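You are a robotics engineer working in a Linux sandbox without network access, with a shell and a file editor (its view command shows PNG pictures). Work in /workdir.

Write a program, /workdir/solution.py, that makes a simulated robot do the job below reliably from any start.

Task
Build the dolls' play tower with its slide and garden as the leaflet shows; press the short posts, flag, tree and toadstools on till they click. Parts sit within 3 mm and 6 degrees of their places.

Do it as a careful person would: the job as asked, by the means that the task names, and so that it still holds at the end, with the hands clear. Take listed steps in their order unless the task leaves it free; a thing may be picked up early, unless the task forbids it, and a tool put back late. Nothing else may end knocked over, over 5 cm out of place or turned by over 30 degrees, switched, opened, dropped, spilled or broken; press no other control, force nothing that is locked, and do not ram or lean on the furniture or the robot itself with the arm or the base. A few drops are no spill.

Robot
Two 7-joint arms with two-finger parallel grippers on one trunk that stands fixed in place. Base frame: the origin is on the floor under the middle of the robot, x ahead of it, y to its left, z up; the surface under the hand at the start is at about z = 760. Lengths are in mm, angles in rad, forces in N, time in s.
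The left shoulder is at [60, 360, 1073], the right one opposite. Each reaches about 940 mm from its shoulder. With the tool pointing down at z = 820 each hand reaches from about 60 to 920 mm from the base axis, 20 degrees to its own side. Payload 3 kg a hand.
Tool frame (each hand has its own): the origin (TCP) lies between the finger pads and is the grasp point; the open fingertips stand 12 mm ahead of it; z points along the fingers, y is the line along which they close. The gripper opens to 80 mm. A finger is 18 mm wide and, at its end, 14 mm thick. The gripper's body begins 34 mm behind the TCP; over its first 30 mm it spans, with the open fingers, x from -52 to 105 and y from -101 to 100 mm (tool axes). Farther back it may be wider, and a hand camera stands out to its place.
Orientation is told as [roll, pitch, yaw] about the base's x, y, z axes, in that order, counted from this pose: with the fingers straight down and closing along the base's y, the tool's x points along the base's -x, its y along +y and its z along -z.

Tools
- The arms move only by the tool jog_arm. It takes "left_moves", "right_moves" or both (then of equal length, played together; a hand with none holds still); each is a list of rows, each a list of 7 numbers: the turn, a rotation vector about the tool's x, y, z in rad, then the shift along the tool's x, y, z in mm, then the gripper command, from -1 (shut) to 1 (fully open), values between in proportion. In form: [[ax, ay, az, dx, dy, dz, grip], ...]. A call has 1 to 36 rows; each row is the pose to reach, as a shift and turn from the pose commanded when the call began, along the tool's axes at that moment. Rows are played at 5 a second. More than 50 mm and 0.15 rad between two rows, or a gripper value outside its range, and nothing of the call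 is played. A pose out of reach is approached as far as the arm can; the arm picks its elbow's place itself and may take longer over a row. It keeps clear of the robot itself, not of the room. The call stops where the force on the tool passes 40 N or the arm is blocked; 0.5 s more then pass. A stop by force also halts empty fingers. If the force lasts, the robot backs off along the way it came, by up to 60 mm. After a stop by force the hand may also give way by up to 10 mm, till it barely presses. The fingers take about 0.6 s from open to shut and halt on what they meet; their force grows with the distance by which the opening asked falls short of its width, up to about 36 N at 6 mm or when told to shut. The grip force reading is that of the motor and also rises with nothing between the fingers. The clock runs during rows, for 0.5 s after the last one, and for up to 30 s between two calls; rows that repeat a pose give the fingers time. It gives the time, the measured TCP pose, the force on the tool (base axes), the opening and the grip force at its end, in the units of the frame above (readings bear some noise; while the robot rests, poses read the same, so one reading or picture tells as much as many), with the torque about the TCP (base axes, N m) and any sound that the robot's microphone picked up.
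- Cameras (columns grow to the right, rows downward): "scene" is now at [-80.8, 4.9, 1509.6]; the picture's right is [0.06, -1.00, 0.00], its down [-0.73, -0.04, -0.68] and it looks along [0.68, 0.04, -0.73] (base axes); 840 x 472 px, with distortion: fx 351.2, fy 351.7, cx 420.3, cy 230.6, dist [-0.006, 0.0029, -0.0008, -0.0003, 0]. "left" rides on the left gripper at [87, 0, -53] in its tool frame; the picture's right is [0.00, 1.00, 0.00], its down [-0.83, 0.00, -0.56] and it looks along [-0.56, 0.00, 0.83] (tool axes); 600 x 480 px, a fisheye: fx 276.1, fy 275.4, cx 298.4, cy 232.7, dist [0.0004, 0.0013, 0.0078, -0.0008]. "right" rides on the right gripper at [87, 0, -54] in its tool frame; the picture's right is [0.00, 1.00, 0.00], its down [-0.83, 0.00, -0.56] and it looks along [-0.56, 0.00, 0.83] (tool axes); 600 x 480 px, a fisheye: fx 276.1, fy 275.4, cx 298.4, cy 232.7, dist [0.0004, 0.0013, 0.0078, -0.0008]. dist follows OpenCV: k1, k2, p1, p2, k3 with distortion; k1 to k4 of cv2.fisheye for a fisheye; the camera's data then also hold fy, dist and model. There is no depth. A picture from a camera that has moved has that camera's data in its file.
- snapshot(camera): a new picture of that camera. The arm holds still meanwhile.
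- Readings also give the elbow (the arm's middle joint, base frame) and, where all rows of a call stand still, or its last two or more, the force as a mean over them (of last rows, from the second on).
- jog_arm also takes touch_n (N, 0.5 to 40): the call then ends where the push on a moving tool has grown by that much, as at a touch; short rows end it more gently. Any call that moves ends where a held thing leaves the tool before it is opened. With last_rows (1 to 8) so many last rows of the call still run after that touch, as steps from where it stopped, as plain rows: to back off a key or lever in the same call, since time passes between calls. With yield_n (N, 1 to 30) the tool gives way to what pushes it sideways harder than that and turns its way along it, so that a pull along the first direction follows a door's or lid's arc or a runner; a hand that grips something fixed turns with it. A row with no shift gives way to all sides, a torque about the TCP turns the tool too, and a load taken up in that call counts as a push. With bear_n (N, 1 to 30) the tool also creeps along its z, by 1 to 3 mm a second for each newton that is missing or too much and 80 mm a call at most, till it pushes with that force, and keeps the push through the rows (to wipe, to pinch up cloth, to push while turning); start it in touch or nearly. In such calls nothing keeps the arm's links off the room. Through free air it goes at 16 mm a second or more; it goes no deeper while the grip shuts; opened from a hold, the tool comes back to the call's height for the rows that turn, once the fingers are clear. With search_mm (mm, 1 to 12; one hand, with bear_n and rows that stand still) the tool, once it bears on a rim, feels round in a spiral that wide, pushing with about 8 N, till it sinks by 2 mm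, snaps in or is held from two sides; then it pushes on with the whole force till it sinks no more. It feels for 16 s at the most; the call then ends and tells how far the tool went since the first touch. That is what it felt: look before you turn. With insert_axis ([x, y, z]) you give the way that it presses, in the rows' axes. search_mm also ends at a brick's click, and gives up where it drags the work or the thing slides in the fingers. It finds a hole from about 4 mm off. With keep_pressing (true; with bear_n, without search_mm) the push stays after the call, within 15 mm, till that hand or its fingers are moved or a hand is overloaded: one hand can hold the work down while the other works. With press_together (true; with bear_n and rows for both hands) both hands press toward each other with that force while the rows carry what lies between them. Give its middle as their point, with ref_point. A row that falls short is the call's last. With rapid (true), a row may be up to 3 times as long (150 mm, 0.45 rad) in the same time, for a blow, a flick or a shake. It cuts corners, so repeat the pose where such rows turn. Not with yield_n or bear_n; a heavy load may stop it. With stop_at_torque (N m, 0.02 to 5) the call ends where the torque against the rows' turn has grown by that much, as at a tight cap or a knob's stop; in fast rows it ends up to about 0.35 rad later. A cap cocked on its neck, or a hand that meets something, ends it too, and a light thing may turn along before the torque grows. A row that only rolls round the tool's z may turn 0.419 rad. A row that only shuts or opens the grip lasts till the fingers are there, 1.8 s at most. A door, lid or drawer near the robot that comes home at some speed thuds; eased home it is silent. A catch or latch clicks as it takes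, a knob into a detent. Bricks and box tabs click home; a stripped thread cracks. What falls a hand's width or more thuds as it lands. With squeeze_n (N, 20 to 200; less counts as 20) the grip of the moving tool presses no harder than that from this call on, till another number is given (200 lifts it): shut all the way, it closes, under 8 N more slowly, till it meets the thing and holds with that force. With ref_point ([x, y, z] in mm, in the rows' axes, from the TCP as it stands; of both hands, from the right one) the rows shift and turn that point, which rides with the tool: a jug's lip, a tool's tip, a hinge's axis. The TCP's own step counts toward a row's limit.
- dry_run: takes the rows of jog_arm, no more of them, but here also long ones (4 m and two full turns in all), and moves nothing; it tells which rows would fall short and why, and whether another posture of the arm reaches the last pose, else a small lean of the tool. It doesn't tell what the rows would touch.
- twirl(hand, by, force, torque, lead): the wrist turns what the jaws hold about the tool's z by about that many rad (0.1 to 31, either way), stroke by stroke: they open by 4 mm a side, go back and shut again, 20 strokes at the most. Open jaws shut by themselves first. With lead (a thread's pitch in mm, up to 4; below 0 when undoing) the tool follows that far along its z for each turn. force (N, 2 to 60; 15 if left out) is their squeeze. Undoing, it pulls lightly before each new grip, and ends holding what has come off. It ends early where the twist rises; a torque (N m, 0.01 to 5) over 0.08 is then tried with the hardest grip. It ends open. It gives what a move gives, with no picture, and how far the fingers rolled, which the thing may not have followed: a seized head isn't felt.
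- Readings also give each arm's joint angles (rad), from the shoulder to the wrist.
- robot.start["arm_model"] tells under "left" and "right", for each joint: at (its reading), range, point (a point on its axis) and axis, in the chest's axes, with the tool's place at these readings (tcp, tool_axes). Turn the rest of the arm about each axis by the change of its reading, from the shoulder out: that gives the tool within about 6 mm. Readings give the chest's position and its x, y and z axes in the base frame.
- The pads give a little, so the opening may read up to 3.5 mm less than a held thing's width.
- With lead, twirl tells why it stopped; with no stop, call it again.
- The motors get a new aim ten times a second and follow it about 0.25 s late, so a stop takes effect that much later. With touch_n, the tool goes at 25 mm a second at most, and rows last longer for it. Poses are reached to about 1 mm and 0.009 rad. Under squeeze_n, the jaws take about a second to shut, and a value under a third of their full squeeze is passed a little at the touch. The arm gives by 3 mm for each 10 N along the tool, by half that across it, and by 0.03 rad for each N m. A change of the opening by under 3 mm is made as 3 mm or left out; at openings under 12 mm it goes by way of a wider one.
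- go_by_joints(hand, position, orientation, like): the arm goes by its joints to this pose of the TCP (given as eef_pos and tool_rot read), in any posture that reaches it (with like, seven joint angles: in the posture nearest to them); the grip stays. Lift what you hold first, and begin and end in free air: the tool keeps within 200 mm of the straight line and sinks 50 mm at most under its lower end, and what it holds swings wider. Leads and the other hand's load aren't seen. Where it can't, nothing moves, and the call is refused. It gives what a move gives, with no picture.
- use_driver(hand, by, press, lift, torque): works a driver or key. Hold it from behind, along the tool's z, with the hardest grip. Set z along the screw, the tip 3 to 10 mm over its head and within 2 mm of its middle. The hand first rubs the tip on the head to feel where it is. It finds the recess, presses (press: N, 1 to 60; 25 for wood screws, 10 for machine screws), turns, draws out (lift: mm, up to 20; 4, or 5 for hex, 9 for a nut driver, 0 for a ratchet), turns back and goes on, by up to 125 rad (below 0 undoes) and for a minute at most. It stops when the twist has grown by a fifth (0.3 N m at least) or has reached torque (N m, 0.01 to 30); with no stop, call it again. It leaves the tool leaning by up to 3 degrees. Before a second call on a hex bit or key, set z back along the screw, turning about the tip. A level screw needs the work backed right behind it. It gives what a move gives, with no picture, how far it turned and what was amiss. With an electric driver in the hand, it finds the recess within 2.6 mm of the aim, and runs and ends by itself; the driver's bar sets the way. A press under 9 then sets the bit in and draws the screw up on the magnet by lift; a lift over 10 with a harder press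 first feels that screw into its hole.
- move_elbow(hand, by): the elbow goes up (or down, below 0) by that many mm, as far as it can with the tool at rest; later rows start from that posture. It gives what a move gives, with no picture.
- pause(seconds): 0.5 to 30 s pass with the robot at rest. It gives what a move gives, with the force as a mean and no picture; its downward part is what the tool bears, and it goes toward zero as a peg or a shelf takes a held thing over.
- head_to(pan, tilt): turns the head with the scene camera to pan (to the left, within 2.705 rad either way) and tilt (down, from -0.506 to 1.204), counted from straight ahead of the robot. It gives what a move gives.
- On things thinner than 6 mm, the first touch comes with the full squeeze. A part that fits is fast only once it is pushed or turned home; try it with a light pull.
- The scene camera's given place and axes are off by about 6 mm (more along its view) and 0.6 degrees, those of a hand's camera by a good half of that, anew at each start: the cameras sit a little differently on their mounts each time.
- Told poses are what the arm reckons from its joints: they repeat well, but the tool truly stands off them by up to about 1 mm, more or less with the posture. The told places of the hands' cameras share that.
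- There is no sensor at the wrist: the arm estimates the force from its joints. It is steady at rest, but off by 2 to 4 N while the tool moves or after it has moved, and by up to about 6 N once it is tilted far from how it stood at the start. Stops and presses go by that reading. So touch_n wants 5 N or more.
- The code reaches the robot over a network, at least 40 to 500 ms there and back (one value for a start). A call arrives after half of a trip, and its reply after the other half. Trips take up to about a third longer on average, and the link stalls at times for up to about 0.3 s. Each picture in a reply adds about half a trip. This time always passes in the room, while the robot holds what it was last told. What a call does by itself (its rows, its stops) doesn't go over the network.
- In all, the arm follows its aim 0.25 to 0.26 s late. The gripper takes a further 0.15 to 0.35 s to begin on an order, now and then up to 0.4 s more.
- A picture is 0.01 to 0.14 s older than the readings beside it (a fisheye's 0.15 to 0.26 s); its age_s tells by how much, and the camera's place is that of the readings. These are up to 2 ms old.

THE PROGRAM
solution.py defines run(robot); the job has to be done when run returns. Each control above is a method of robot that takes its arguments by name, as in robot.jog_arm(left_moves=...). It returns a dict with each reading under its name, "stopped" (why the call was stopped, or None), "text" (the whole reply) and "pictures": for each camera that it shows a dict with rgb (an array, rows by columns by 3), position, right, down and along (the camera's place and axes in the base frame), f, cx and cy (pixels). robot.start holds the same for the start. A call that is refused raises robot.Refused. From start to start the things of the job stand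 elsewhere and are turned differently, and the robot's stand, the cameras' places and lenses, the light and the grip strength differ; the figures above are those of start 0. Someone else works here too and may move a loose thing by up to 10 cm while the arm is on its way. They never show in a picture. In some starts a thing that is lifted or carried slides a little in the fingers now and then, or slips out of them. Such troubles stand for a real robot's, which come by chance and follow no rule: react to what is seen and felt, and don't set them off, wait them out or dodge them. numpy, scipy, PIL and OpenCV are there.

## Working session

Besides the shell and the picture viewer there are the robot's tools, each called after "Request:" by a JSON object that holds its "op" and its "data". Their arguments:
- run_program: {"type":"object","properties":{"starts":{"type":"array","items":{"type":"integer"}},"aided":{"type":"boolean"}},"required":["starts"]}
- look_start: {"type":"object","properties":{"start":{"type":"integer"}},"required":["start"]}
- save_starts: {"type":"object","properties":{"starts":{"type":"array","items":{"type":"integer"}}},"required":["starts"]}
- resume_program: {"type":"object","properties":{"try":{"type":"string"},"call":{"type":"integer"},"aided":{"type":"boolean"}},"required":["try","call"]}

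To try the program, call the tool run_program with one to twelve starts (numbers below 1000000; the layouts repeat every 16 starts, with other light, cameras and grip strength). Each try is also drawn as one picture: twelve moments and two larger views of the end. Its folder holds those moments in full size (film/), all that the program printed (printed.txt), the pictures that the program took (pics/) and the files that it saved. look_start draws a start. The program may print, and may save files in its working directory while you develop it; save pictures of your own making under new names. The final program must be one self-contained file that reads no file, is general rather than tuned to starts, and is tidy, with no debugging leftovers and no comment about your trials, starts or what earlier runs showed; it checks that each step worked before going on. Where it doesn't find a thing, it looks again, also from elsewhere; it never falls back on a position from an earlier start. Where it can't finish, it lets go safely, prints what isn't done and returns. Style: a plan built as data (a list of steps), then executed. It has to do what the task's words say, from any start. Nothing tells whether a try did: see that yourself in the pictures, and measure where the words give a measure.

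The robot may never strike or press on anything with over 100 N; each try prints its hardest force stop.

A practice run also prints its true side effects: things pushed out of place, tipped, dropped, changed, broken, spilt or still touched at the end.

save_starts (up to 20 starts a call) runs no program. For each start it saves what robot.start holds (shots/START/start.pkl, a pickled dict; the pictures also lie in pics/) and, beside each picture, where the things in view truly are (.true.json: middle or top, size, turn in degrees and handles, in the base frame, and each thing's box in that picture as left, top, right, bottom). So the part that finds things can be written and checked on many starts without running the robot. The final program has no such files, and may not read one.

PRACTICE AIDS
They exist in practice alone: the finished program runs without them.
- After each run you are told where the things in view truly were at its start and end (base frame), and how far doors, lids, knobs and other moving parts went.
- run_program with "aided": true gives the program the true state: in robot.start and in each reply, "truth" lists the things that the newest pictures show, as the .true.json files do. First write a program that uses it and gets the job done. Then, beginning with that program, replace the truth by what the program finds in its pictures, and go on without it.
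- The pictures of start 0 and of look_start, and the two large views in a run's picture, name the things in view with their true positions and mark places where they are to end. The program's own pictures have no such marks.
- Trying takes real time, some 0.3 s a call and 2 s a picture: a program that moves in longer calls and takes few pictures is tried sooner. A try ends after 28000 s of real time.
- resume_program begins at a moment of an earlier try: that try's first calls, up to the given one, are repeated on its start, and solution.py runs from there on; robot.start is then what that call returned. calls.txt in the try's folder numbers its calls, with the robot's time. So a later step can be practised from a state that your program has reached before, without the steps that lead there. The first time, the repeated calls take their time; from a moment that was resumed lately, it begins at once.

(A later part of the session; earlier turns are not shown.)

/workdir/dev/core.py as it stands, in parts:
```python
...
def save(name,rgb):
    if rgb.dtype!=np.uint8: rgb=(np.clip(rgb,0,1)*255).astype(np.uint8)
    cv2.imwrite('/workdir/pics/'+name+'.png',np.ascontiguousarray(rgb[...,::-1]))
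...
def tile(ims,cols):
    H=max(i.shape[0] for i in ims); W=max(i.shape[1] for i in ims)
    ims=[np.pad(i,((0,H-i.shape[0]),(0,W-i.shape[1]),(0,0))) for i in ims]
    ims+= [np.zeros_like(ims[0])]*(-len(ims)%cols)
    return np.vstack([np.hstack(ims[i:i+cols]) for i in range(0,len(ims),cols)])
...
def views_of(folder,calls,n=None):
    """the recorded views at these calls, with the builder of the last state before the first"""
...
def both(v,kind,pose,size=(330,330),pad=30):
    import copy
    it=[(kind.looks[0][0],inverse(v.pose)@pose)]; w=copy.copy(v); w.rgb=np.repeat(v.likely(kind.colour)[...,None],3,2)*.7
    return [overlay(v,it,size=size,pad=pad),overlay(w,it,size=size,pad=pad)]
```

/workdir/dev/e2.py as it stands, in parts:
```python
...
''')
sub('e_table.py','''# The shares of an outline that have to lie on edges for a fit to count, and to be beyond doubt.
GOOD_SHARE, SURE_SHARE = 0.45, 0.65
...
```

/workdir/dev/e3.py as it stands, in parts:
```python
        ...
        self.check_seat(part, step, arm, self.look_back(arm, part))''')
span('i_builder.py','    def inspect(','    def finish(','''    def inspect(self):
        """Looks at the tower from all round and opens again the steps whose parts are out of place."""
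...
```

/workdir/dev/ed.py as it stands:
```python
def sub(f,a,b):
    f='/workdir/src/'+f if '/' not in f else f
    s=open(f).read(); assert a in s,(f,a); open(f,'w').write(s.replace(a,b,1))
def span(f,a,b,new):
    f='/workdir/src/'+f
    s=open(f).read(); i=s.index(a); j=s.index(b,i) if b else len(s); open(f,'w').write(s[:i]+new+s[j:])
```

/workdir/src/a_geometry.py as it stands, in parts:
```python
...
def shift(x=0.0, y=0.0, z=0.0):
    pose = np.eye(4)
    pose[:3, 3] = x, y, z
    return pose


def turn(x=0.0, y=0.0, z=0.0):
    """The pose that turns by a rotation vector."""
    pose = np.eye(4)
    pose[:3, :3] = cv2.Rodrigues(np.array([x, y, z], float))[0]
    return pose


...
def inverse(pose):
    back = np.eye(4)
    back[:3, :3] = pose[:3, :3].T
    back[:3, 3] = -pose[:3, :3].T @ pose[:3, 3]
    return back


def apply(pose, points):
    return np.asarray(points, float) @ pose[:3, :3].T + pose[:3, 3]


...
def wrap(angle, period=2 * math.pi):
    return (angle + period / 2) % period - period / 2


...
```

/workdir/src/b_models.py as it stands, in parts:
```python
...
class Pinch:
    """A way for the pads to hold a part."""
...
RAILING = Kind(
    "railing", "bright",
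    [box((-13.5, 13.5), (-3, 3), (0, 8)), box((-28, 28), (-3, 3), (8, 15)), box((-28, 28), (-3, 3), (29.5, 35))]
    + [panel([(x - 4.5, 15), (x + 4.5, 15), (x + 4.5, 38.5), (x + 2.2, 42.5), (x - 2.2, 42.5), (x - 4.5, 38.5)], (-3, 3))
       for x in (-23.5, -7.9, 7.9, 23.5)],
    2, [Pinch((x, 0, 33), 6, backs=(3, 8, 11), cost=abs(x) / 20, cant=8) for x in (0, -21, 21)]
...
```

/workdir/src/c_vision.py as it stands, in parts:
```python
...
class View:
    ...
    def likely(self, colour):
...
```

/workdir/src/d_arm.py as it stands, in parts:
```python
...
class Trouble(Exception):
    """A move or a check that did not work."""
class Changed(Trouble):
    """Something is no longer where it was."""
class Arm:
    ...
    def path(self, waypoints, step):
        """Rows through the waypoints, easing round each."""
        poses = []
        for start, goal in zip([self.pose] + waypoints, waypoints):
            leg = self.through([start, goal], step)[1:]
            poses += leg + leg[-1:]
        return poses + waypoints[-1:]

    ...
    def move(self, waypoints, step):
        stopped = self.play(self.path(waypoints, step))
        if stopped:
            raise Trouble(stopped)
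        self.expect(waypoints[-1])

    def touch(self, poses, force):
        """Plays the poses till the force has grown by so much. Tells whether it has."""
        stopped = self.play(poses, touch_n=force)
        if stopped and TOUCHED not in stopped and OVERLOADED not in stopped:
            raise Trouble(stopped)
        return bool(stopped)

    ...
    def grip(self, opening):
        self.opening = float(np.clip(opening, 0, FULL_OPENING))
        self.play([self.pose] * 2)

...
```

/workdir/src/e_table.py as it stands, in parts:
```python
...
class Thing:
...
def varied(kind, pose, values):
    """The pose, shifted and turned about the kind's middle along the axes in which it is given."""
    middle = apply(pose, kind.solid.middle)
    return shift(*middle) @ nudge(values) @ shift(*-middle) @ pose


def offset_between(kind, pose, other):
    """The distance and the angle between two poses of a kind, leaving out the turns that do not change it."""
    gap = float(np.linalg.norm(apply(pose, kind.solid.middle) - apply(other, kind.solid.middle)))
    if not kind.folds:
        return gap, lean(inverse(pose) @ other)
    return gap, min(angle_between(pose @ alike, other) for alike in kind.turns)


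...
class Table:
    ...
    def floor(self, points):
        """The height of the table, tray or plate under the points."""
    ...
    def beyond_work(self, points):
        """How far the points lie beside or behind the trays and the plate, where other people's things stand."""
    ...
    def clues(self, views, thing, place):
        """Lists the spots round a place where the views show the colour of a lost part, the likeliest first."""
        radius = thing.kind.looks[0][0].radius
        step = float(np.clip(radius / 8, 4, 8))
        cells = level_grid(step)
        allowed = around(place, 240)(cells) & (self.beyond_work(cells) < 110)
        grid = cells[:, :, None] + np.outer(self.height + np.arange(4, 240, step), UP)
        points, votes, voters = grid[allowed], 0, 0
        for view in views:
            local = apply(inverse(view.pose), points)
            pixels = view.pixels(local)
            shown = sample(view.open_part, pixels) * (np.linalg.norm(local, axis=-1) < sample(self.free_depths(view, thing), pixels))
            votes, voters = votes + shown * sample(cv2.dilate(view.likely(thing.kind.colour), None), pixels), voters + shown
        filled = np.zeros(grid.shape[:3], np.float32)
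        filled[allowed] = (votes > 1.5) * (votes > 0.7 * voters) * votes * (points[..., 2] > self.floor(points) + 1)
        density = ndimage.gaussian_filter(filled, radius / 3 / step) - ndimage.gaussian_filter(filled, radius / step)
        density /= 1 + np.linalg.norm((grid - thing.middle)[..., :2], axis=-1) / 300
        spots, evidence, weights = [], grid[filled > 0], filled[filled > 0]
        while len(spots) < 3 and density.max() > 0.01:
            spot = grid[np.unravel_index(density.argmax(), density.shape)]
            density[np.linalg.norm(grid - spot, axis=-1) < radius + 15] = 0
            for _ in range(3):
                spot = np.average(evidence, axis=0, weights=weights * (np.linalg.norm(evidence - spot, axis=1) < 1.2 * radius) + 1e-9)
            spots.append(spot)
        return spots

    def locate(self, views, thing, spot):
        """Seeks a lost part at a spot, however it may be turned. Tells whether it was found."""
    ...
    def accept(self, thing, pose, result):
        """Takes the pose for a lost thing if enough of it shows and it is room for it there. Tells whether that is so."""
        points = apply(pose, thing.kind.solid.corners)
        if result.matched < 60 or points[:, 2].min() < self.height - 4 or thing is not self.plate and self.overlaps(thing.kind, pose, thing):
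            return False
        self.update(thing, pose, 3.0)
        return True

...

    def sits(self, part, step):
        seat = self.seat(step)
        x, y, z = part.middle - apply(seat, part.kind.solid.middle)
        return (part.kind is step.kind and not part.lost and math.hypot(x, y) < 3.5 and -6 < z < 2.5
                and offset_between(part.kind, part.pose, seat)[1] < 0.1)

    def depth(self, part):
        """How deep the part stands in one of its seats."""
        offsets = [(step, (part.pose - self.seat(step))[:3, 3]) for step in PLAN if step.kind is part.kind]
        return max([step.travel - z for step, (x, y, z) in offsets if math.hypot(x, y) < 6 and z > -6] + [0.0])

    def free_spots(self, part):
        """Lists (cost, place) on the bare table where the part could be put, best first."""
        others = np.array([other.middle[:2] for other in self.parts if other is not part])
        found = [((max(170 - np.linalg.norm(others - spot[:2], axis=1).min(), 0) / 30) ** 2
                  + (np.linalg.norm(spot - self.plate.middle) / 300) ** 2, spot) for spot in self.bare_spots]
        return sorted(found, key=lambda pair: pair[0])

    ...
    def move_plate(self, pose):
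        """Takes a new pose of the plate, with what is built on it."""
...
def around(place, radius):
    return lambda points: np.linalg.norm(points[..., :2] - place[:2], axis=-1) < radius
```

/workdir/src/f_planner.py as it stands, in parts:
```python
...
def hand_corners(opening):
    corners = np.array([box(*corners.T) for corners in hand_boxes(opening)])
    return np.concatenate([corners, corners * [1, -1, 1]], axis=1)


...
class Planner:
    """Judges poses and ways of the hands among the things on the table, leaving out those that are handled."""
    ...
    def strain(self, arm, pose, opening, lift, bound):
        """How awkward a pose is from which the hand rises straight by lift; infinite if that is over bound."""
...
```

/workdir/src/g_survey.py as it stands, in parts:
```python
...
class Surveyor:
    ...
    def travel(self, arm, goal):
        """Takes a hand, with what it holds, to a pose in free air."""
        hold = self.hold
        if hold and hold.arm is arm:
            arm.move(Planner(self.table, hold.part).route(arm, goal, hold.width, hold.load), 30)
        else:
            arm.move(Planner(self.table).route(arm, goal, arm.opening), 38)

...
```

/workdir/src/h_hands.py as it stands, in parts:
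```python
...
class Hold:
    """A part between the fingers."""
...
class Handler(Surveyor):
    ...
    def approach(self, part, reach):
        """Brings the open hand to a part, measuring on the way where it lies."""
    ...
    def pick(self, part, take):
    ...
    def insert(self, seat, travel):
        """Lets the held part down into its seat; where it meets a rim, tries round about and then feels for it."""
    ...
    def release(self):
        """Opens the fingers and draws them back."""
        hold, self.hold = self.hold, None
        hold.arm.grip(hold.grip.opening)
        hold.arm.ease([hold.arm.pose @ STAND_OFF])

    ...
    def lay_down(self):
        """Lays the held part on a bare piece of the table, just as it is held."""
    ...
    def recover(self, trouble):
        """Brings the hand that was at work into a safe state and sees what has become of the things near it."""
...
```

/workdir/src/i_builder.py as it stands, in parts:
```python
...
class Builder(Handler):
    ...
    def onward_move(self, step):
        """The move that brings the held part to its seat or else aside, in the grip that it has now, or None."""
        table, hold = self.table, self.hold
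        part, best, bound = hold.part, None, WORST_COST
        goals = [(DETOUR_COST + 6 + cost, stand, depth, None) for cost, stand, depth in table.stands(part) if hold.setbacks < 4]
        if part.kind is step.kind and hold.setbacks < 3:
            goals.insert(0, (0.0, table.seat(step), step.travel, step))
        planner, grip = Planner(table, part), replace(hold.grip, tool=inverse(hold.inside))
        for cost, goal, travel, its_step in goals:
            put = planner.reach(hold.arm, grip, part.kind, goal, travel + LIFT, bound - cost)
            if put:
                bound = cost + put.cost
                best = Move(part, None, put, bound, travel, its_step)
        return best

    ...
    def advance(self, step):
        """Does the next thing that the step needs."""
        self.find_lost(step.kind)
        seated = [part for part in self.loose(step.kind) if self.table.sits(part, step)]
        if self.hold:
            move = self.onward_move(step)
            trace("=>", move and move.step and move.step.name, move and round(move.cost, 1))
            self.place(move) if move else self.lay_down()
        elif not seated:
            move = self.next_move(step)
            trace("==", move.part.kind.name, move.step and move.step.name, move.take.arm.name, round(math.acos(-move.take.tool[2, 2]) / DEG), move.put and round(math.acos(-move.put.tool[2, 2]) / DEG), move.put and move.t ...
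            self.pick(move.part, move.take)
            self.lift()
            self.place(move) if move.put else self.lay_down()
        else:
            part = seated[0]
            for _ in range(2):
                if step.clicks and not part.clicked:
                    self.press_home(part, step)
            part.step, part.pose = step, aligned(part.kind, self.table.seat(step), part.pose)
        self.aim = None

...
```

```bash
cd /workdir; cat src/h_hands.py; cat dev/rec.py; cat dev/core.py
```

```text
# ---------------------------------------------------------------------------
# Taking a part and setting it down
# ---------------------------------------------------------------------------

# How far a part may sit from its pose in the fingers: as it was taken, after it has sunk, and after it has swung too.
AS_TAKEN = (1, 0.7, 0.8, 0.01, 0.012, 0.03)
SUNK = (1.5, 0.7, 8, 0.01, 0.02, 0.03)
SWUNG = (3, 0.7, 6, 0.02, 0.25, 0.05)
SWINGS = [(0, 0, z, 0, angle, 0) for z in (0, -10) for angle in (0, 0.35, -0.35, 0.7, -0.7)]
# How far the plate, and the parts that take another, may show from their poses.
PLATE_SEEN = (4, 4, 0.5, 0.002, 0.002, 0.03)
HOST_SEEN = (1.5, 1.5, 0.5, 0.004, 0.004, 0.02)
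# Places to try round a seat: toward the camera, where it judges worst, and across.
PECKS = [(0, 0, 0)] + [(sign * x, sign * y, 0) for x, y in ((1.8, 0), (0.9, 1.4), (0.9, -1.4), (3.6, 0), (2.7, 1.4), (2.7, -1.4))
                       for sign in (1, -1)]
IN_SEAT = 3.5
CLICK_FORCES = (18, 27, 33)
CLOSE_VIEWS = [(0, 0, 170), (-85, 5, 170), (-170, 5, 170)]


@dataclass
class Hold:
    """A part between the fingers."""
    arm: Arm
    part: Thing
    grip: Grip
    inside: np.ndarray        # the part's pose in the tool's frame
    taken: np.ndarray         # that pose when it was taken, or when it was last seen to have slid
    setbacks: int = 0

    @property
    def pose(self):
        return self.arm.pose @ self.inside

    @property
    def width(self):
        return self.grip.pinch.width

    @property
    def load(self):
        return apply(self.inside, self.part.kind.solid.surface[::3])

    @property
    def firm(self):
        """Whether the fingers still stand as far apart as the part is wide."""
        return self.arm.width > max(self.width - 4, 0.5 * self.width)

    def tool_for(self, seat, height):
        """The tool's pose at which the part stands at a height over a seat."""
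        return shift(z=height) @ aligned(self.part.kind, seat, self.pose) @ inverse(self.inside)


class Handler(Surveyor):
    """Picks and places parts under the eye of the hand's camera."""

    aim = None                # the reach that a hand is on its way to

    def approach(self, part, reach):
        """Brings the open hand to a part, measuring on the way where it lies."""
        table, arm, self.aim = self.table, reach.arm, reach
        part.pose = reach.part
        relative = inverse(part.pose) @ reach.tool
        self.call_up(arm)
        arm.opening = reach.grip.opening
        ready = reach.tool @ STAND_OFF
        way = Planner(table).way_up(arm, ready, ready[2, 3] + 60, arm.opening)
        self.travel(arm, way.pop())
        views = [self.look(arm)]
        table.review(views[-1], table.things)
        arm.ease(way + [part.pose @ relative @ STAND_OFF])
        views.append(self.look(arm))
        table.review(views[-1], [part])
        pose, result = table.fitted(views, part.kind, part.pose, (3, 3, 0.6, 0.003, 0.003, 0.1), (6, 3, 2), part)
        trace("part", result.values.round(2), round(result.share, 2), round(result.filled, 2), round(result.matched))
        if not result.good:
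            part.lost = True
            raise Trouble(f"the {part.kind.name} does not show clearly")
        part.pose = aligned(part.kind, pose, reach.part)
        tool = part.pose @ relative
        arm.ease([tool @ shift(z=-36), tool], 8)

    def pick(self, part, take):
        arm, grip = take.arm, take.grip
        self.approach(part, take)
        arm.grip(0)
        if abs(arm.width + 0.5 - grip.pinch.width) > min(3.5, 0.6 * grip.pinch.width):
            raise Trouble(f"the fingers shut to {arm.width:.1f} mm")
        x, _, z = apply(inverse(arm.pose) @ part.pose, grip.pinch.point) - apply(inverse(grip.tool), grip.pinch.point)
        inside = shift(x, 0, z) @ inverse(grip.tool)
        self.hold, part.clicked, part.laid_out = Hold(arm, part, grip, inside, inside), False, False

    def lift(self):
        hold = self.hold
        hold.part.pose = hold.pose
        hold.arm.ease([shift(z=self.table.depth(hold.part) + LIFT) @ hold.arm.pose], 8)

    def inspect_hold(self, view):
        """Measures how the part sits between the fingers."""
        hold, kind = self.hold, self.hold.part.kind
        to_camera = inverse(view.pose) @ view.tool
        sights = self.table.sights([view], kind, view.tool @ hold.inside, hold.part)

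        def inside(values):
            return hold.taken @ hold.grip.frame @ nudge(values) @ inverse(hold.grip.frame)

        def fitted(sigmas, reaches, start=None):
            return fit(sights, lambda values: [to_camera @ inside(values)] * len(sights), sigmas, reaches, start, 0.6)

        result = firm = fitted(AS_TAKEN, (6, 3, 2))
        for sigmas, start in [(SUNK, None)] + [(SWUNG, start) for start in SWINGS]:
            if start is None or not result.sure and (kind is not RAILING or not result.good):
                other = fitted(sigmas, (30, 14, 6, 3, 2), start)
                if other.against(result.values) > 8 + 2 * result.against(other.values) and other.filled > result.filled - 0.1:
                    result = other
        trace("hold", *[f"{r.values[:3].round(1)} {(r.values[3:] / DEG).round(1)} {r.share:.2f} {r.filled:.2f} {r.matched:.0f}" for r in [firm] + [result] * (result is not firm)], "SLID" * (result is not firm))
        if not hold.firm or result.share < 0.35:
            raise Trouble("the part is not seen between the fingers")
        hold.inside = inside(result.values)
        if result is not firm:
            hold.taken = hold.inside
        hold.part.pose = hold.pose

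    def measure_plate(self, views):
        """Brings the plate's pose up to date. Gives the shift by which the views show it off that level pose."""
        table = self.table
        table.review(views[-1], [table.plate])
        pose, result = table.fitted(views, PLATE, table.plate.pose, PLATE_SEEN, (10, 5, 3, 2))
        trace("plate", result.values[:3], result.values[3:] / DEG, round(result.share, 2), round(result.matched))
        if not result.good:
            table.plate.lost = True
            raise Changed("the plate is not where it was")
        table.move_plate(pose)
        return pose @ inverse(table.plate.pose)

    def find_seat(self, views, step):
        """Where the part has to go, as the plate and the parts that take it show in the views."""
        table = self.table
        seat = self.measure_plate(views) @ table.seat(step)
        sights, poses = [], []
        for host in table.parts:
            if host.step and host.kind is step.host:
                found = table.sights(views, host.kind, host.pose, host)
                sights += found
                poses += [inverse(table.seat(step)) @ host.pose] * len(found)
        if not sights:
            return seat

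        def poses_at(values):
            return [inverse(sight[0].pose) @ seat @ nudge(values) @ pose for sight, pose in zip(sights, poses)]

        result = fit(sights, poses_at, HOST_SEEN, (10, 6, 3, 2))
        trace("host", result.values[:3], result.values[3:] / DEG, round(result.share, 2), round(result.matched))
        return seat @ nudge(result.values)

    def carry(self, move):
        """Brings the held part to just over its goal, measuring both on the way. Gives the goal's pose."""
        hold, step, self.aim = self.hold, move.step, move.put
        arm, kind, travel = hold.arm, hold.part.kind, move.travel
        ready = shift(z=travel + LIFT) @ move.put.tool
        way = Planner(self.table, hold.part).way_up(arm, ready, ready[2, 3] + 35, hold.width, hold.load)
        self.travel(arm, way[-1])
        views, goal = [], move.put.part
        for height in (None, travel + LIFT, travel + 4):
            if height:
                arm.ease([hold.tool_for(goal, height)], 12)
            views = views[-1:] + [self.look(arm)]
            self.inspect_hold(views[-1])
            if not height:
                self.table.review(views[-1], self.others())
            if step:
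                goal = self.find_seat(views, step)
            trace("off", (hold.pose - goal)[:3, 3], round(offset_between(kind, goal, hold.pose)[1] / DEG, 1))
            tool = hold.tool_for(goal, 0)
            if not arm.reaches(tool) or Planner(self.table, hold.part).room(arm, tool, hold.grip.opening)[0] < -2:
                raise Changed("the part has slid, so that the hand has no room")
        return goal

    def line_up(self, seat, height):
        """Brings the held part exactly over a seat, coming down to it each time so that the joints rest alike."""
        hold = self.hold
        for _ in range(3):
            goal = hold.tool_for(seat, height)
            if np.linalg.norm((hold.pose - seat)[:2, 3]) < 0.35 and angle_between(goal, hold.arm.pose) < 0.007:
                break
            hold.arm.move([shift(z=5) @ goal, goal], 10)
        trace("lined", (hold.pose - seat)[:3, 3], round(angle_between(goal, hold.arm.pose) / DEG, 1))

    def sink(self, seat):
        """Lowers the held part till it touches. Gives its height over the seat."""
        hold = self.hold
        hold.arm.push(-UP * (max((hold.pose - seat)[2, 3], 0) + 6), 6)
        trace("sunk", (hold.pose - seat)[:3, 3], hold.arm.force)
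        return (hold.pose - seat)[2, 3]

    def insert(self, seat, travel):
        """Lets the held part down into its seat; where it meets a rim, tries round about and then feels for it."""
        arm, rim = self.hold.arm, math.inf
        across = turn(z=heading(arm.pose))
        for peck in PECKS:
            self.line_up(shift(*apply(across, peck)) @ seat, travel + 4)
            height = self.sink(seat)
            if IN_SEAT < height < rim - 0.4:
                rim = height
                arm.press(12)
                height = self.sink(seat)
            if height < IN_SEAT:
                return
        self.line_up(seat, travel + 4)
        self.sink(seat)
        arm.play([arm.pose] * 2, bear_n=10, search_mm=6, insert_axis=[float(v) for v in -arm.pose[2, :3]])
        trace("search", (self.hold.pose - seat)[:3, 3], arm.reply["stopped"])
        if self.sink(seat) > IN_SEAT:
            raise Trouble("the part does not go in")

    def click(self, arm, heard_before):
        """Presses harder and harder till a click is heard or the fingers slide. Tells whether one was heard."""
        lowest = arm.pose[2, 3] - 5
        for force in CLICK_FORCES:
            if arm.clicks == heard_before and arm.pose[2, 3] > lowest:
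                arm.press(force)
                trace("press", force, round(arm.pose[2, 3] - lowest - 5, 1), arm.force)
        return arm.clicks > heard_before

    def release(self):
        """Opens the fingers and draws them back."""
        hold, self.hold = self.hold, None
        hold.arm.grip(hold.grip.opening)
        hold.arm.ease([hold.arm.pose @ STAND_OFF])

    def place(self, move):
        hold, step = self.hold, move.step
        arm, part = hold.arm, hold.part
        goal, heard_before = self.carry(move), arm.clicks
        if move.travel:
            self.insert(goal, move.travel)
        else:
            self.sink(goal)
        if step and step.clicks:
            part.clicked = self.click(arm, heard_before)
        elif step:
            arm.press(9)
        part.pose, part.doubt = aligned(part.kind, goal, hold.pose), 2.0
        self.release()
        if step:
            self.check_seat(part, step, arm, self.look_back(arm, part))
        elif lean(goal) > 0.01:
            part.lost = part.laid_out = True
        else:
            self.table.review(self.look(arm), [part])

    def misplaced(self, views, placed):
        """Measures the (part, step) pairs that should be in their seats. Lists the parts that are seen not to be."""
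        table, found = self.table, []
        offset = self.measure_plate(views)
        for part, step in placed:
            seat = aligned(part.kind, table.seat(step), part.pose)
            _, result = table.fitted(views, part.kind, offset @ seat, SEATED, (14, 8, 4, 2), part)
            trace("placed", step.name, result.values[:3], result.values[3:] / DEG, round(result.share, 2), round(result.filled, 2), round(result.matched), "plate", table.plate.pose[:3, 3])
            shown = Thing(part.kind, varied(part.kind, seat, result.values), lost=not result.good)
            if result.sought > 60 and not table.sits(shown, step):
                found.append(part)
        return found

    def check_seat(self, part, step, arm, views):
        """Makes sure that a part sits in its seat: by these views, or else by more from all round."""
        table = self.table
        part.pose = aligned(part.kind, table.seat(step), part.pose)
        if self.misplaced(views, [(part, step)]):
            views = self.look_round(arm, part.middle, CLOSE_VIEWS)
            if self.misplaced(views, [(part, step)]):
                pose, result = table.fitted(views, part.kind, part.pose, ANYHOW, (16, 8, 4, 2), part)
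                part.step, part.pose, part.lost = None, pose, not result.good
                raise Trouble(f"the {part.kind.name} does not sit in its place")
        part.pose = aligned(part.kind, table.seat(step), part.pose)

    def look_back(self, arm, part):
        """Views of a part that the hand has just left: from where the hand is, and from a quarter turn round."""
        spin = arm.spin(arm.pose) / DEG
        return [self.look(arm)] + self.look_round(arm, part.middle, [(spin - math.copysign(85, spin + 45), 5, 170)])

    def press_home(self, part, step):
        """Presses with the fingertips on a part that stands in its seat but has not clicked."""
        planner = Planner(self.table, part)
        reaches = [planner.reach(arm, grip, part.kind, part.pose, LIFT) for arm in self.arms for grip in presses(part.kind)]
        reach = min(filter(None, reaches), key=lambda reach: reach.cost + reach.grip.cost, default=None)
        if not reach:
            raise Trouble(f"no hand can press on the {part.kind.name}")
        arm, heard_before = reach.arm, reach.arm.clicks
        self.approach(part, reach)
        arm.push(-UP * 14, 6)
        part.clicked = self.click(arm, heard_before)
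        arm.ease([arm.pose @ STAND_OFF])
        self.check_seat(part, step, arm, self.look_back(arm, part))

    def lay_down(self):
        """Lays the held part on a bare piece of the table, just as it is held."""
        hold, table = self.hold, self.table
        arm = hold.arm
        others = np.array([thing.middle for thing in self.others()])
        spot = min(table.bare_spots, default=hold.pose[:3, 3],
                   key=lambda spot: np.linalg.norm(spot - arm.pose[:3, 3]) - 3 * min(np.linalg.norm(others - spot, axis=1).min(), 150))
        above = arm.posed(spot, unit(arm.pose[:3, 2]), arm.spin(arm.pose))
        lowest = apply(above, np.vstack([hold.load, *hand_corners(hold.width)]))[:, 2].min()
        self.travel(arm, shift(z=table.height + 30 - lowest) @ above)
        arm.touch(arm.path([shift(z=-45) @ arm.pose], 2.0), 6)
        hold.part.pose, hold.part.lost = hold.pose, True
        self.release()

    def recover(self, trouble):
        """Brings the hand that was at work into a safe state and sees what has become of the things near it."""
        hold, aim, self.aim = self.hold, self.aim, None
        if aim and not isinstance(trouble, Changed) and LEFT_THE_TOOL not in str(trouble):
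            aim.arm.failures.append(aim.tool)
            if hold:
                hold.setbacks += 1
        if hold:
            hold.arm.grip(0)
            if hold.firm:
                self.lift()
                return
            self.hold, part = None, hold.part
            part.pose, part.lost = shift(z=self.table.height - hold.pose[2, 3]) @ hold.pose, True
        if aim:
            arm = aim.arm
            arm.grip(aim.grip.opening)
            if min(Planner(self.table).room(arm, arm.pose, arm.opening)) < 12:
                arm.ease([arm.pose @ STAND_OFF])
            self.table.review(self.look(arm), self.others())


# dev only: records replies for replay, saves the state at each step for resuming
import pickle as _pk, traceback as _tb, time as _tm, os as _os, json as _js
np.set_printoptions(precision=2,suppress=True,linewidth=200)
_R=[None]
_LOG=open('trace.txt','w')
def trace(*a): print(f'[{_R[0].base+len(_R[0].log)}]' if _R[0] else '',*a,file=_LOG,flush=True)
class _Rec:
    def __init__(s,r): s._r=r; s.start=r.start; s.Refused=r.Refused; s.log=[]; s.base=0
    def __getattr__(s,name):
        f=getattr(s._r,name)
        def call(**kw):
            try: rep=f(**kw)
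            except s.Refused as e:
                s.log.append((name,kw,('refused',str(e)))); trace('REFUSED',name,e); raise
            d=dict(rep)
            if d.get('pictures'): d['pictures']={c:{**p,'rgb':cv2.imencode('.jpg',np.asarray(p['rgb']),[1,98,cv2.IMWRITE_JPEG_SAMPLING_FACTOR,cv2.IMWRITE_JPEG_SAMPLING_FACTOR_444])[1]} for c,p in d['pictures'].items()}
            s.log.append((name,kw,d)); return rep
        return call
_KINDS={k.name:k for k in [k for k,_ in KIT]+[TRAY,PLATE]}
class _P(_pk.Pickler):
    def persistent_id(s,o):
        if isinstance(o,Kind): return ('kind',o.name)
        if isinstance(o,Step) and any(o is x for x in PLAN): return ('step',o.name)
        if isinstance(o,_Rec): return ('robot',0)
        if isinstance(o,type) and globals().get(o.__name__) is o and o.__module__==Kind.__module__: return ('cls',o.__name__)
class _U(_pk.Unpickler):
    def persistent_load(s,p):
        return {'kind':lambda n:_KINDS[n],'step':lambda n:[x for x in PLAN if x.name==n][0],'robot':lambda n:_R[0],'cls':lambda n:globals()[n]}[p[0]](p[1])
_run=run; _carry=Builder.carry_out
_CFG=_js.load(open('/workdir/dev/cfg.json'))
class _Stop(BaseException): pass
def _saving(self,step,*a):
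    n=_R[0].base+len(_R[0].log)
    if step.name==_CFG.get('until'): raise _Stop()
    with open(f'state_{n}.pkl','wb') as f: _P(f).dump(self.__dict__)
    trace('state',step.name); return _carry(self,step,*a)
Builder.carry_out=_saving
def run(robot):
    r=_R[0]=_Rec(robot); t=_tm.time()
    try:
        if robot.start.get('clock',1)>0.5 and _CFG.get('state'):
            r.base=int(_CFG['state'].split('state_')[1].split('.')[0])
            def init(self,robot):
                self.__dict__.update(_U(open(_CFG['state'],'rb')).load())
            Builder.__init__=init; Builder.prepare=lambda self:None
            def skipping(self,step,*a):
                if not any(p.step is step for p in self.table.parts): return _saving(self,step,*a)
            Builder.carry_out=skipping
        _run(r)
    except _Stop: pass
    except Exception as e: trace(_tb.format_exc()); print(repr(e))
    finally:
        _pk.dump((robot.start,r.log),open('rec.pkl','wb')); print('calls',len(r.log),'real s',round(_tm.time()-t),'cpu s',round(_tm.process_time()))
import glob,pickle,sys,os,json,time
for _f in sorted(glob.glob('/workdir/src/[a-y]_*.py')):
    exec(compile(open(_f).read(),_f,'exec'))
class FakeRobot:
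    class Refused(Exception): pass
    def __init__(s,start): s.start=start
def save(name,rgb):
    if rgb.dtype!=np.uint8: rgb=(np.clip(rgb,0,1)*255).astype(np.uint8)
    cv2.imwrite('/workdir/pics/'+name+'.png',np.ascontiguousarray(rgb[...,::-1]))
def overlay(view,items,k=4,pad=14,size=None,flip=True,whole=False):
    """items: (shape, pose in camera frame)"""
    px=np.vstack([view.pixels(apply(T,s.outline(inverse(T)[:3,3],2000)[0])) for s,T in items]+[np.zeros((0,2))])
    px=px[(np.abs(px)<2000).all(1)]
    if whole or not len(px): lo=np.zeros(2);hi=view.size
    else: lo=np.maximum(px.min(0)-pad,0).astype(int); hi=np.minimum(px.max(0)+pad,view.size).astype(int)
    if size:
        k=min(size[0]/(hi-lo)[0],size[1]/(hi-lo)[1]); c=(lo+hi)/2; W,H=size
    else:
        c=(lo+hi)/2; W,H=((hi-lo)*k).astype(int)
    M=np.array([[k,0,W/2-k*c[0]],[0,k,H/2-k*c[1]]])
    if flip: M=np.array([[-k,0,W/2+k*c[0]],[0,-k,H/2+k*c[1]]])
    im=(np.clip(cv2.warpAffine(view.rgb,M,(int(W),int(H)),flags=cv2.INTER_CUBIC),0,1)*255).astype(np.uint8)
    for u in px@M[:,:2].T+M[:,2]:
        cv2.circle(im,(int(round(u[0]*16)),int(round(u[1]*16))),14 if k>1.6 else 6,(255,255,0),-1,cv2.LINE_AA,4)
    return im
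def ortho(view,cam,o,ex,ey,w,h,res=5,step=10,grid=True):
    u=(np.arange(int(w*res))+.5)/res-w/2; v=h/2-(np.arange(int(h*res))+.5)/res
    P=np.asarray(o,float)+u[None,:,None]*np.asarray(ex,float)+v[:,None,None]*np.asarray(ey,float)
    im=(np.clip(cv2.remap(view.rgb,view.pixels(apply(inverse(cam),P)).astype(np.float32),None,cv2.INTER_CUBIC),0,1)*255).astype(np.uint8)
    if grid:
      for k in range(-60,61):
        x=int(round((k*step+w/2)*res-.5)); y=int(round((h/2-k*step)*res-.5))
        if 0<=x<im.shape[1]:
            im[::4,x]=(255,255,255) if k else (0,0,255); cv2.putText(im,str(k*step),(x+2,12),0,.4,(0,0,0),1)
        if 0<=y<im.shape[0]:
            im[y,::4]=(255,255,255) if k else (0,0,255); cv2.putText(im,str(k*step),(2,y-2),0,.4,(0,0,0),1)
    return im
def tile(ims,cols):
    H=max(i.shape[0] for i in ims); W=max(i.shape[1] for i in ims)
    ims=[np.pad(i,((0,H-i.shape[0]),(0,W-i.shape[1]),(0,0))) for i in ims]
    ims+= [np.zeros_like(ims[0])]*(-len(ims)%cols)
    return np.vstack([np.hstack(ims[i:i+cols]) for i in range(0,len(ims),cols)])
def truth(s):
    T={}
    for c in ['scene','left','right']:
        for t in json.load(open(f'/workdir/shots/{s}/pics/000_{c}.true.json'))['things']:
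            T[(t['name'],tuple(t['centre']))]=t
    o={}
    for t in T.values(): o.setdefault(t['name'],[]).append(t)
    return o
np.set_printoptions(precision=2,suppress=True,linewidth=160)
class Replay:
    class Refused(Exception): pass
    class End(BaseException): pass
    def __init__(s,folder,stop=None):
        f=glob.glob(f'/workdir/runs/{folder}*/rec.pkl')[0]
        s.start,s.log=pickle.load(open(f,'rb')); s.n=0; s.stop=stop
    def __getattr__(s,name):
        def call(**kw):
            if s.n>=len(s.log) or s.n==s.stop: raise s.End()
            nm,k,rep=s.log[s.n]; s.n+=1
            if nm!=name: print('replay diverged at',s.n,nm,name); raise s.End()
            if isinstance(rep,tuple): raise s.Refused(rep[1])
            rep=dict(rep)
            if rep.get('pictures'): rep['pictures']={c:{**p,'rgb':cv2.imdecode(p['rgb'],1)} for c,p in rep['pictures'].items()}
            return rep
        return call
class _U(pickle.Unpickler):
    def persistent_load(s,p):
        K={k.name:k for k in [k for k,_ in KIT]+[TRAY,PLATE]}
        return {'kind':lambda n:K[n],'step':lambda n:[x for x in PLAN if x.name==n][0],'robot':lambda n:None,'cls':lambda n:globals()[n]}[p[0]](p[1])
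@cache
def _wb(folder): return {a:white_balance(p) for a,p in Replay(folder).start['pictures'].items()}
def state(folder,n,robot=None):
    b=Builder.__new__(Builder); b.__dict__.update(_U(open(glob.glob(f'/workdir/runs/{folder}*/state_{n}.pkl')[0],'rb')).load())
    for a in b.arms:
        a.robot=robot
        if not hasattr(a,'white_balance'): a.white_balance=_wb(folder)[a.name]
    return b
def trace(*a): print(*a)
def tilt_of(g): return round(math.degrees(math.atan2(g.tool[2,0],-g.tool[2,2])))
def replay(folder,n,stop,show=None):
    """runs the builder on recorded replies from state n up to call stop; gives builder and the views with snapshots of hold/table"""
    R=Replay(folder); base=0
    if R.start.get('clock',1)>0.5: base=min(int(f.split('state_')[1][:-4]) for f in glob.glob(f'/workdir/runs/{folder}*/state_*.pkl'))
    R.n=n-base; R.stop=stop-base; b=state(folder,n,R); seen={}; _l=Arm.look; _p=Arm.play; last=[None]
    def note():
        if last[0]:
            k,v=last[0]; seen[k]=(v,[(t.kind,t.pose.copy()) for t in b.table.things]); last[0]=None
    def look(self):
        note(); v=_l(self); last[0]=(R.n+base,v); return v
    def play(self,*a,**k):
        note(); return _p(self,*a,**k)
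    Arm.look=look; Arm.play=play
    try:
        for st in b.open_steps(): b.carry_out(st)
    except R.End: pass
    except Trouble as e: print('Trouble',e)
    finally: note(); Arm.look=_l; Arm.play=_p
    return b,seen
def shown(seen,k,names,size=(420,420),also=(),pad=25):
    v,things=seen[k]; cam=inverse(v.pose)
    c=[(np.linalg.norm(p[:3,3]-v.tool[:3,3]),kd,p) for kd,p in things if kd.name in names]
    _,kd,p=min(c,key=lambda x:x[0])
    return overlay(v,[(kd.looks[0][0],cam@p)]+[(sh,cam@things[-1][1]) for sh in also],size=size,pad=pad)
def views_of(folder,calls,n=None):
    """the recorded views at these calls, with the builder of the last state before the first"""
    ns=sorted(int(f.split('state_')[1][:-4]) for f in glob.glob(f'/workdir/runs/{folder}*/state_*.pkl'))
    b=state(folder,n or max([k for k in ns if k<=calls[0]] or ns[:1])); R=Replay(folder); base=ns[0] if R.start.get('clock',1)>0.5 else 0; out=[]
    for c in calls:
        while R.log[c-1-base][0]!='snapshot': c+=1
        nm,k,rep=R.log[c-1-base]; arm=[a for a in b.arms if a.name==k['camera']][0]; p=rep['pictures'][arm.name]
        w=next((r[arm.name+'_width'] for _,_,r in R.log[c-1-base::-1] if arm.name+'_width' in r),80.)
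        v=View({**p,'rgb':cv2.imdecode(p['rgb'],1)},arm); v.tool=v.told@inverse(arm.camera); v.hand=hand_in_view(w); out.append(v)
    return b,out
def both(v,kind,pose,size=(330,330),pad=30):
    import copy
    it=[(kind.looks[0][0],inverse(v.pose)@pose)]; w=copy.copy(v); w.rgb=np.repeat(v.likely(kind.colour)[...,None],3,2)*.7
    return [overlay(v,it,size=size,pad=pad),overlay(w,it,size=size,pad=pad)]
```

```bash
cd /workdir; cat dev/ed.py; for f in runs/016_start*/trace.txt runs/015*/trace.txt; do echo $f; grep -h "\] plate " $f | awk '{print $(NF-1), $NF}' | sort -n | head -4 | tr '\n' ';'; echo; grep -h "\] plate " $f | awk '{print $NF, $(NF-1)}' | sort -n | head -4 | tr '\n' ';'; echo; done; ls runs; grep -n "SLID\|TROUBLE\|left the" runs/016_start1/trace.txt | head -20; cat dev/t44.py
```

```text
def sub(f,a,b):
    f='/workdir/src/'+f if '/' not in f else f
    s=open(f).read(); assert a in s,(f,a); open(f,'w').write(s.replace(a,b,1))
def span(f,a,b,new):
    f='/workdir/src/'+f
    s=open(f).read(); i=s.index(a); j=s.index(b,i) if b else len(s); open(f,'w').write(s[:i]+new+s[j:])
runs/016_start1/trace.txt
0.72 1465;0.73 1300;0.75 1262;0.78 1160;
124 0.98;124 0.98;124 1.0;127 1.0;
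runs/016_start2/trace.txt
0.66 1207;0.73 1052;0.74 1413;0.76 968;
189 0.79;210 0.89;213 0.86;218 0.88;
runs/016_start3/trace.txt
0.75 687;0.76 1183;0.8 1787;0.8 844;
364 0.99;408 0.97;420 0.94;454 0.95;
runs/016_start5/trace.txt
0.67 391;0.69 1050;0.74 1100;0.76 778;
166 0.92;188 0.89;195 0.86;234 0.81;
runs/015_start0/trace.txt
0.78 911;0.81 972;0.82 1120;0.84 1822;
364 0.87;380 0.96;407 0.99;417 0.92;
runs/015_start4/trace.txt
0.63 728;0.65 751;0.72 1008;0.72 473;
266 0.88;285 0.96;335 0.98;344 0.99;
runs/015_start7/trace.txt
0.77 1173;0.77 490;0.79 912;0.81 1406;
129 0.83;204 0.92;216 0.9;233 0.98;
runs/015_start9/trace.txt


002_start1
003_start0
004_start6
005_start6
006_start6
007_start6
008_start0
008_start5
009_start0
010_start0
011_start0
012_start0
013_start0
014_start0
014_start7
015_start0
015_start4
015_start7
015_start9
016_start1
016_start2
016_start3
016_start5
6:[48] TROUBLE not where it was: trunk
10:[58] TROUBLE not where it was: trunk
15:[75] hold [-0.4 -0.1  0.2] [ 0.  -0.2  0.1] 0.71 0.77 484 [-1.7 -0.1  0.2] [-0.  -1.3  0.1] 0.65 0.77 443 SLID
78:[161] hold [ 0.6 -0.2 -0.1] [ 0.3 -1.1  0. ] 0.85 0.99 243 [ 1.8 -0.2 -1.2] [ 0.3 -1.9  0. ] 0.88 0.99 257 SLID
143:[230] hold [ 0.4 -0.   0.3] [ 0.  -0.2  0.3] 0.22 0.29 228 [0.8 0.  1.3] [ 0.3 -2.1  0.4] 0.24 0.32 245 SLID
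144:[230] TROUBLE the part is not seen between the fingers
156:[238] TROUBLE the part is not seen between the fingers
165:[244] TROUBLE the hand met something
199:[291] hold [ 0.1  0.2 -0.3] [ 0.1 -0.1  0.5] 0.31 0.44 111 [ 1.8  0.3 -1.9] [ 0.3 -0.3  0.1] 0.32 0.46 110 SLID
200:[291] TROUBLE the part is not seen between the fingers
207:[297] TROUBLE the part is not seen between the fingers
215:[303] TROUBLE the part is not seen between the fingers
226:[319] TROUBLE not where it was: slide
229:[330] hold [-2.3  0.1  1.8] [-0.   0.   0.2] 0.67 0.99 195 [-5.6 -0.4  4.3] [0.  1.3 0.6] 0.75 0.92 306 SLID
248:[354] hold [ 0.5  0.4 -0.1] [ 0.  -0.2 -0.6] 0.52 0.85 102 [-0.7 -0.  -8.2] [ 0.2 -0.  -0.2] 0.78 0.97 207 SLID
252:[356] hold [-0.2  0.   0.1] [ 0.  -0.1  0.1] 0.91 0.98 307 [-1.4  0.1  1.9] [-0.1 -0.5 -0.1] 0.94 0.99 341 SLID
387:[524] hold [ 0.1 -0.  -0.1] [-0. -0. -0.] 0.23 0.39 44 [ 0.2 -0.  -9.9] [ 0.1 -0.9  0. ] 0.85 0.93 202 SLID
404:[543] TROUBLE the trunk does not sit in its place
434:[604] TROUBLE stopped in row 5 (left hand): the held thing left the tool; the commanded pose is now the measured one
from core import *
b,vs=views_of('016_start1',[610,612,614]); t=b.table
th=[p for p in t.parts if p.kind is TOADSTOOL and not p.step][0]; th.lost=True; th.pose=shift(710,40,760)
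place=np.array([700,60,780])
t0=time.time(); c=t.clues(vs,th,place); print(c,time.time()-t0)
t0=time.time(); print(t.locate(vs,th,c[0]),time.time()-t0)
ims=[]
for v in vs: ims+=[overlay(v,[(TOADSTOOL.solid,inverse(v.pose)@th.pose)],size=(250,250))]
for kind in (SLIDE,LADDER,FLAG,ROOF,TRUNK,RAILING,CROWN):
    p=[p for p in t.parts if p.kind is kind][0]; true=p.pose.copy(); p.lost=True
    t0=time.time(); c=t.clues(vs,p,p.middle); print(kind.name,p.middle,c,round(time.time()-t0))
    if c: t0=time.time(); print(t.locate(vs,p,c[0]),round(time.time()-t0),offset_between(kind,true,p.pose))
    p.pose=true; p.lost=False
save('v',tile(ims,6))
```

```bash
cd /workdir; cp -r src old/src_016c; cat > /tmp/e1.py <<'EOF'
import sys; sys.path.insert(0,'/workdir/dev')
from ed import *
sub('e_table.py','if enough of it shows and it is room for it there.','if enough of it shows and there is room for it.')
sub('e_table.py','''            spots.append(spot)
        return spots''','''            if all(np.linalg.norm(spot - other) > 15 for other in spots):
                spots.append(spot)
        return spots''')
sub('e_table.py','''        allowed = around(place, 240)(cells) & (self.beyond_work(cells) < 110)
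''','''        allowed = around(place, 240)(cells) & (self.beyond_work(cells) < 110)
        if thing.kind is RAILING and thing.searches < 2:
            allowed &= self.floor(cells) > self.height
''')
span('e_table.py','    def sits(self, part, step):','    def depth(self, part):','''    def sits(self, part, step):
        """Whether the part is in the step's seat. One that has clicked there is taken to be home."""
        seat = self.seat(step)
        x, y, z = part.middle - apply(seat, part.kind.solid.middle)
        gap, angle = offset_between(part.kind, part.pose, seat)
        near = gap < 12 if part.clicked else math.hypot(x, y) < 3.5 and -6 < z < 2.5 and angle < 0.1
        return part.kind is step.kind and not part.lost and near

''')
sub('h_hands.py','''            shown = Thing(part.kind, varied(part.kind, seat, result.values), lost=not result.good)
''','''            shows = result.good or part.clicked and result.filled > 0.6
            shown = replace(part, pose=varied(part.kind, seat, result.values), lost=not shows)
''')
sub('h_hands.py','''    def lift(self):''','''    def snatch(self, part, take):
        """Takes a part by whatever comes between the pads, which serves only to lay it down elsewhere."""
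        arm = take.arm
        self.approach(part, take)
        arm.grip(0)
        if arm.width < 1.5:
            raise Trouble("the fingers shut on nothing")
        inside = inverse(arm.pose) @ part.pose
        self.hold = Hold(arm, part, replace(take.grip, pinch=Pinch((0, 0, 0), arm.width + 0.5)), inside, inside, HOPELESS)

    def lift(self):''')
sub('h_hands.py','''CLOSE_VIEWS = ''','''# After so many setbacks in one grip, a part is no longer taken to its seat, and after one more not to a stand either.
HOPELESS = 4
CLOSE_VIEWS = ''')
sub('h_hands.py','''# After so many setbacks in one grip, a part is no longer taken to its seat, and after one more not to a stand either.
''','''# After so many setbacks in one grip, a part is just laid down.
''')
sub('i_builder.py','if hold.setbacks < 4]','if hold.setbacks < HOPELESS]')
sub('i_builder.py','hold.setbacks < 3:','hold.setbacks < HOPELESS - 1:')
sub('i_builder.py','''            self.pick(move.part, move.take)
''','''            self.pick(move.part, move.take) if move.put else self.snatch(move.part, move.take)
''')
span('h_hands.py','    def lay_down(self):','    def recover(self, trouble):','''    def lay_down(self):
        """Lays the held part on a bare piece of the table, just as it is held."""
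        hold, table = self.hold, self.table
        arm, part = hold.arm, hold.part
        planner, held = Planner(table, part), np.vstack([hold.load, *hand_corners(hold.width)])
        options = []
        for (cost, spot), yaw in product(table.free_spots(part)[:8], np.arange(8) * math.pi / 4):
            pose = turn(z=yaw) @ arm.pose
            pose[:3, 3] += spot - [*apply(pose @ hold.inside, part.kind.solid.middle)[:2], apply(pose, held)[:, 2].min() - 5]
            options.append((cost + abs(wrap(yaw)) + planner.strain(arm, pose, hold.grip.opening, 50, math.inf), pose))
        cost, pose = min(options, key=lambda option: option[0], default=(math.inf, None))
        if cost < math.inf:
            self.travel(arm, shift(z=50) @ pose)
        arm.touch(arm.path([shift(z=table.height - 10 - apply(arm.pose, held)[:, 2].min()) @ arm.pose], 3.0), 6)
        part.pose, part.lost, part.laid_out = hold.pose, True, False
        self.release()

''')
sub('h_hands.py','''        if not result.good:
            table.plate.lost = True
            raise Changed("the plate is not where it was")
        table.move_plate(pose)
''','''        if result.sought < 80:
            return np.eye(4)
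        if not result.good:
            table.plate.lost = True
            raise Changed("the plate is not where it was")
        table.move_plate(pose)
''')
EOF
python /tmp/e1.py; cd dev; python t44.py 2>&1 | tail -22; grep -n "laid_out" ../src/*.py
```

```text
True 1.00876784324646
slide [626.71 -60.39 807.55] [array([660.76, -71.96, 824.75]), array([ 584.41, -206.04,  784.02]), array([694.12,  90.73, 782.35])] 0
locate slide [661. -72. 825.] | 165 [628. -58. 768.] 0 0.96 0.98 | 122 [628. -59. 768.] 1 0.95 0.98 | 50 [636. -43. 793.] 16 0.62 0.81
True 8 (2.637223417201858, 0.0038753705123939536)
ladder [788.45 -23.7  807.45] [array([792.76, -20.3 , 792.52]), array([957.67,  41.68, 812.33]), array([967.48, 121.66, 823.8 ])] 0
locate ladder [793. -20. 793.] | 500 [792. -23. 768.] 0 0.90 0.96 | 493 [791. -23. 768.] 0 0.88 0.96 | 327 [790. -23. 768.] 1 0.82 0.97
True 10 (1.4712483452606708, 0.016667100324225536)
flag [719.13 -39.43 986.9 ] [array([ 582.58, -206.74,  779.49]), array([ 594.67, -122.88,  862.7 ]), array([697.84,  99.49, 771.43])] 2
locate flag [ 583. -207.  779.] | 34 [ 586. -200.  783.] 107 0.70 0.94 | 26 [ 573. -222.  770.] 66 0.61 0.89 | 24 [ 571. -221.  770.] 54 0.61 0.87
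False 8 (0.0, 0.0)
roof [726.19 -37.83 945.35] [array([718.35, -66.98, 891.67]), array([718.2 , -83.89, 878.68]), array([ 721.48, -111.24,  854.53])] 0
locate roof [718. -67. 892.] | 1089 [728. -37. 914.] 0 0.99 1.00 | 1089 [728. -37. 914.] 0 0.99 1.00 | 1089 [728. -37. 914.] 0 0.99 1.00
True 4 (2.622429110624602, 0.0014550599846253462)
trunk [583.04   5.58 801.55] [array([584.83,   6.84, 801.47]), array([ 591.91, -205.08,  777.36]), array([714.35,   9.44, 854.6 ])] 2
locate trunk [585.   7. 801.] | 203 [585.   7. 768.] 0 0.92 0.93 | 159 [585.   7. 769.] 0 0.93 0.93 | 89 [585.   8. 834.] 180 0.67 0.84
True 1 (2.1044673026703196, 5.5312122826723234e-05)
railing [716.67   4.11 847.25] [array([679.94, -88.54, 965.07]), array([759.96, 175.48, 976.11]), array([562.99,  18.32, 878.36])] 1
locate railing [680. -89. 965.] | 217 [704. -97. 951.] 74 0.87 0.99 | 207 [683. -61. 976.] 124 0.81 0.99 | 159 [696. -76. 965.] 90 0.79 1.00
True 4 (147.2278922293334, 1.3451839875942926)
crown [ 663.17 -218.14  788.94] [array([ 664.31, -221.56,  791.39]), array([ 668.09, -205.99,  807.76]), array([769.9 , -21.32, 782.79])] 2
locate crown [ 664. -222.  791.] | 126 [ 664. -218.  764.] 0 0.85 0.85 | 126 [ 665. -218.  764.] 0 0.85 0.86 | 125 [ 675. -197.  786.] 88 0.85 0.89
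True 1 (2.469688207074251, 0.00018159882611934184)
../src/e_table.py:19:    laid_out: bool = False    # whether a hand has laid it where it is
../src/h_hands.py:92:        self.hold, part.clicked, part.laid_out = Hold(arm, part, grip, inside, inside), False, False
../src/h_hands.py:261:            part.lost = part.laid_out = True
../src/h_hands.py:324:        part.pose, part.lost, part.laid_out = hold.pose, True, False
../src/i_builder.py:81:            if bound > AWKWARD_COST and (not best or lean(part.pose) > 0.1 and not part.laid_out):
```

```bash
cd /workdir/dev; cat > t45.py <<'EOF'
from core import *
b,vs=views_of('016_start1',[610,612,614]); t=b.table
p=[p for p in t.parts if p.kind is RAILING][0]; true=p.pose.copy(); p.lost=True
c=t.clues(vs,p,p.middle); print(c)
print(t.locate(vs,p,c[0]))
ims=[]
for v in vs:
    try: ims+=both(v,RAILING,p.pose,size=(300,300))
    except Exception as e: print(e)
for v in vs: ims+=[(np.clip(cv2.resize(v.rgb,(300,240)),0,1)*255).astype(np.uint8), (np.repeat(cv2.resize(v.likely('bright'),(300,240))[...,None],3,2)*255).astype(np.uint8)]
save('v',tile(ims,6))
EOF
python t45.py
```

```text
[array([679.94, -88.54, 965.07]), array([759.96, 175.48, 976.11]), array([562.99,  18.32, 878.36])]
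locate railing [680. -89. 965.] | 217 [704. -97. 951.] 74 0.87 0.99 | 207 [683. -61. 976.] 124 0.81 0.99 | 159 [696. -76. 965.] 90 0.79 1.00
True
```

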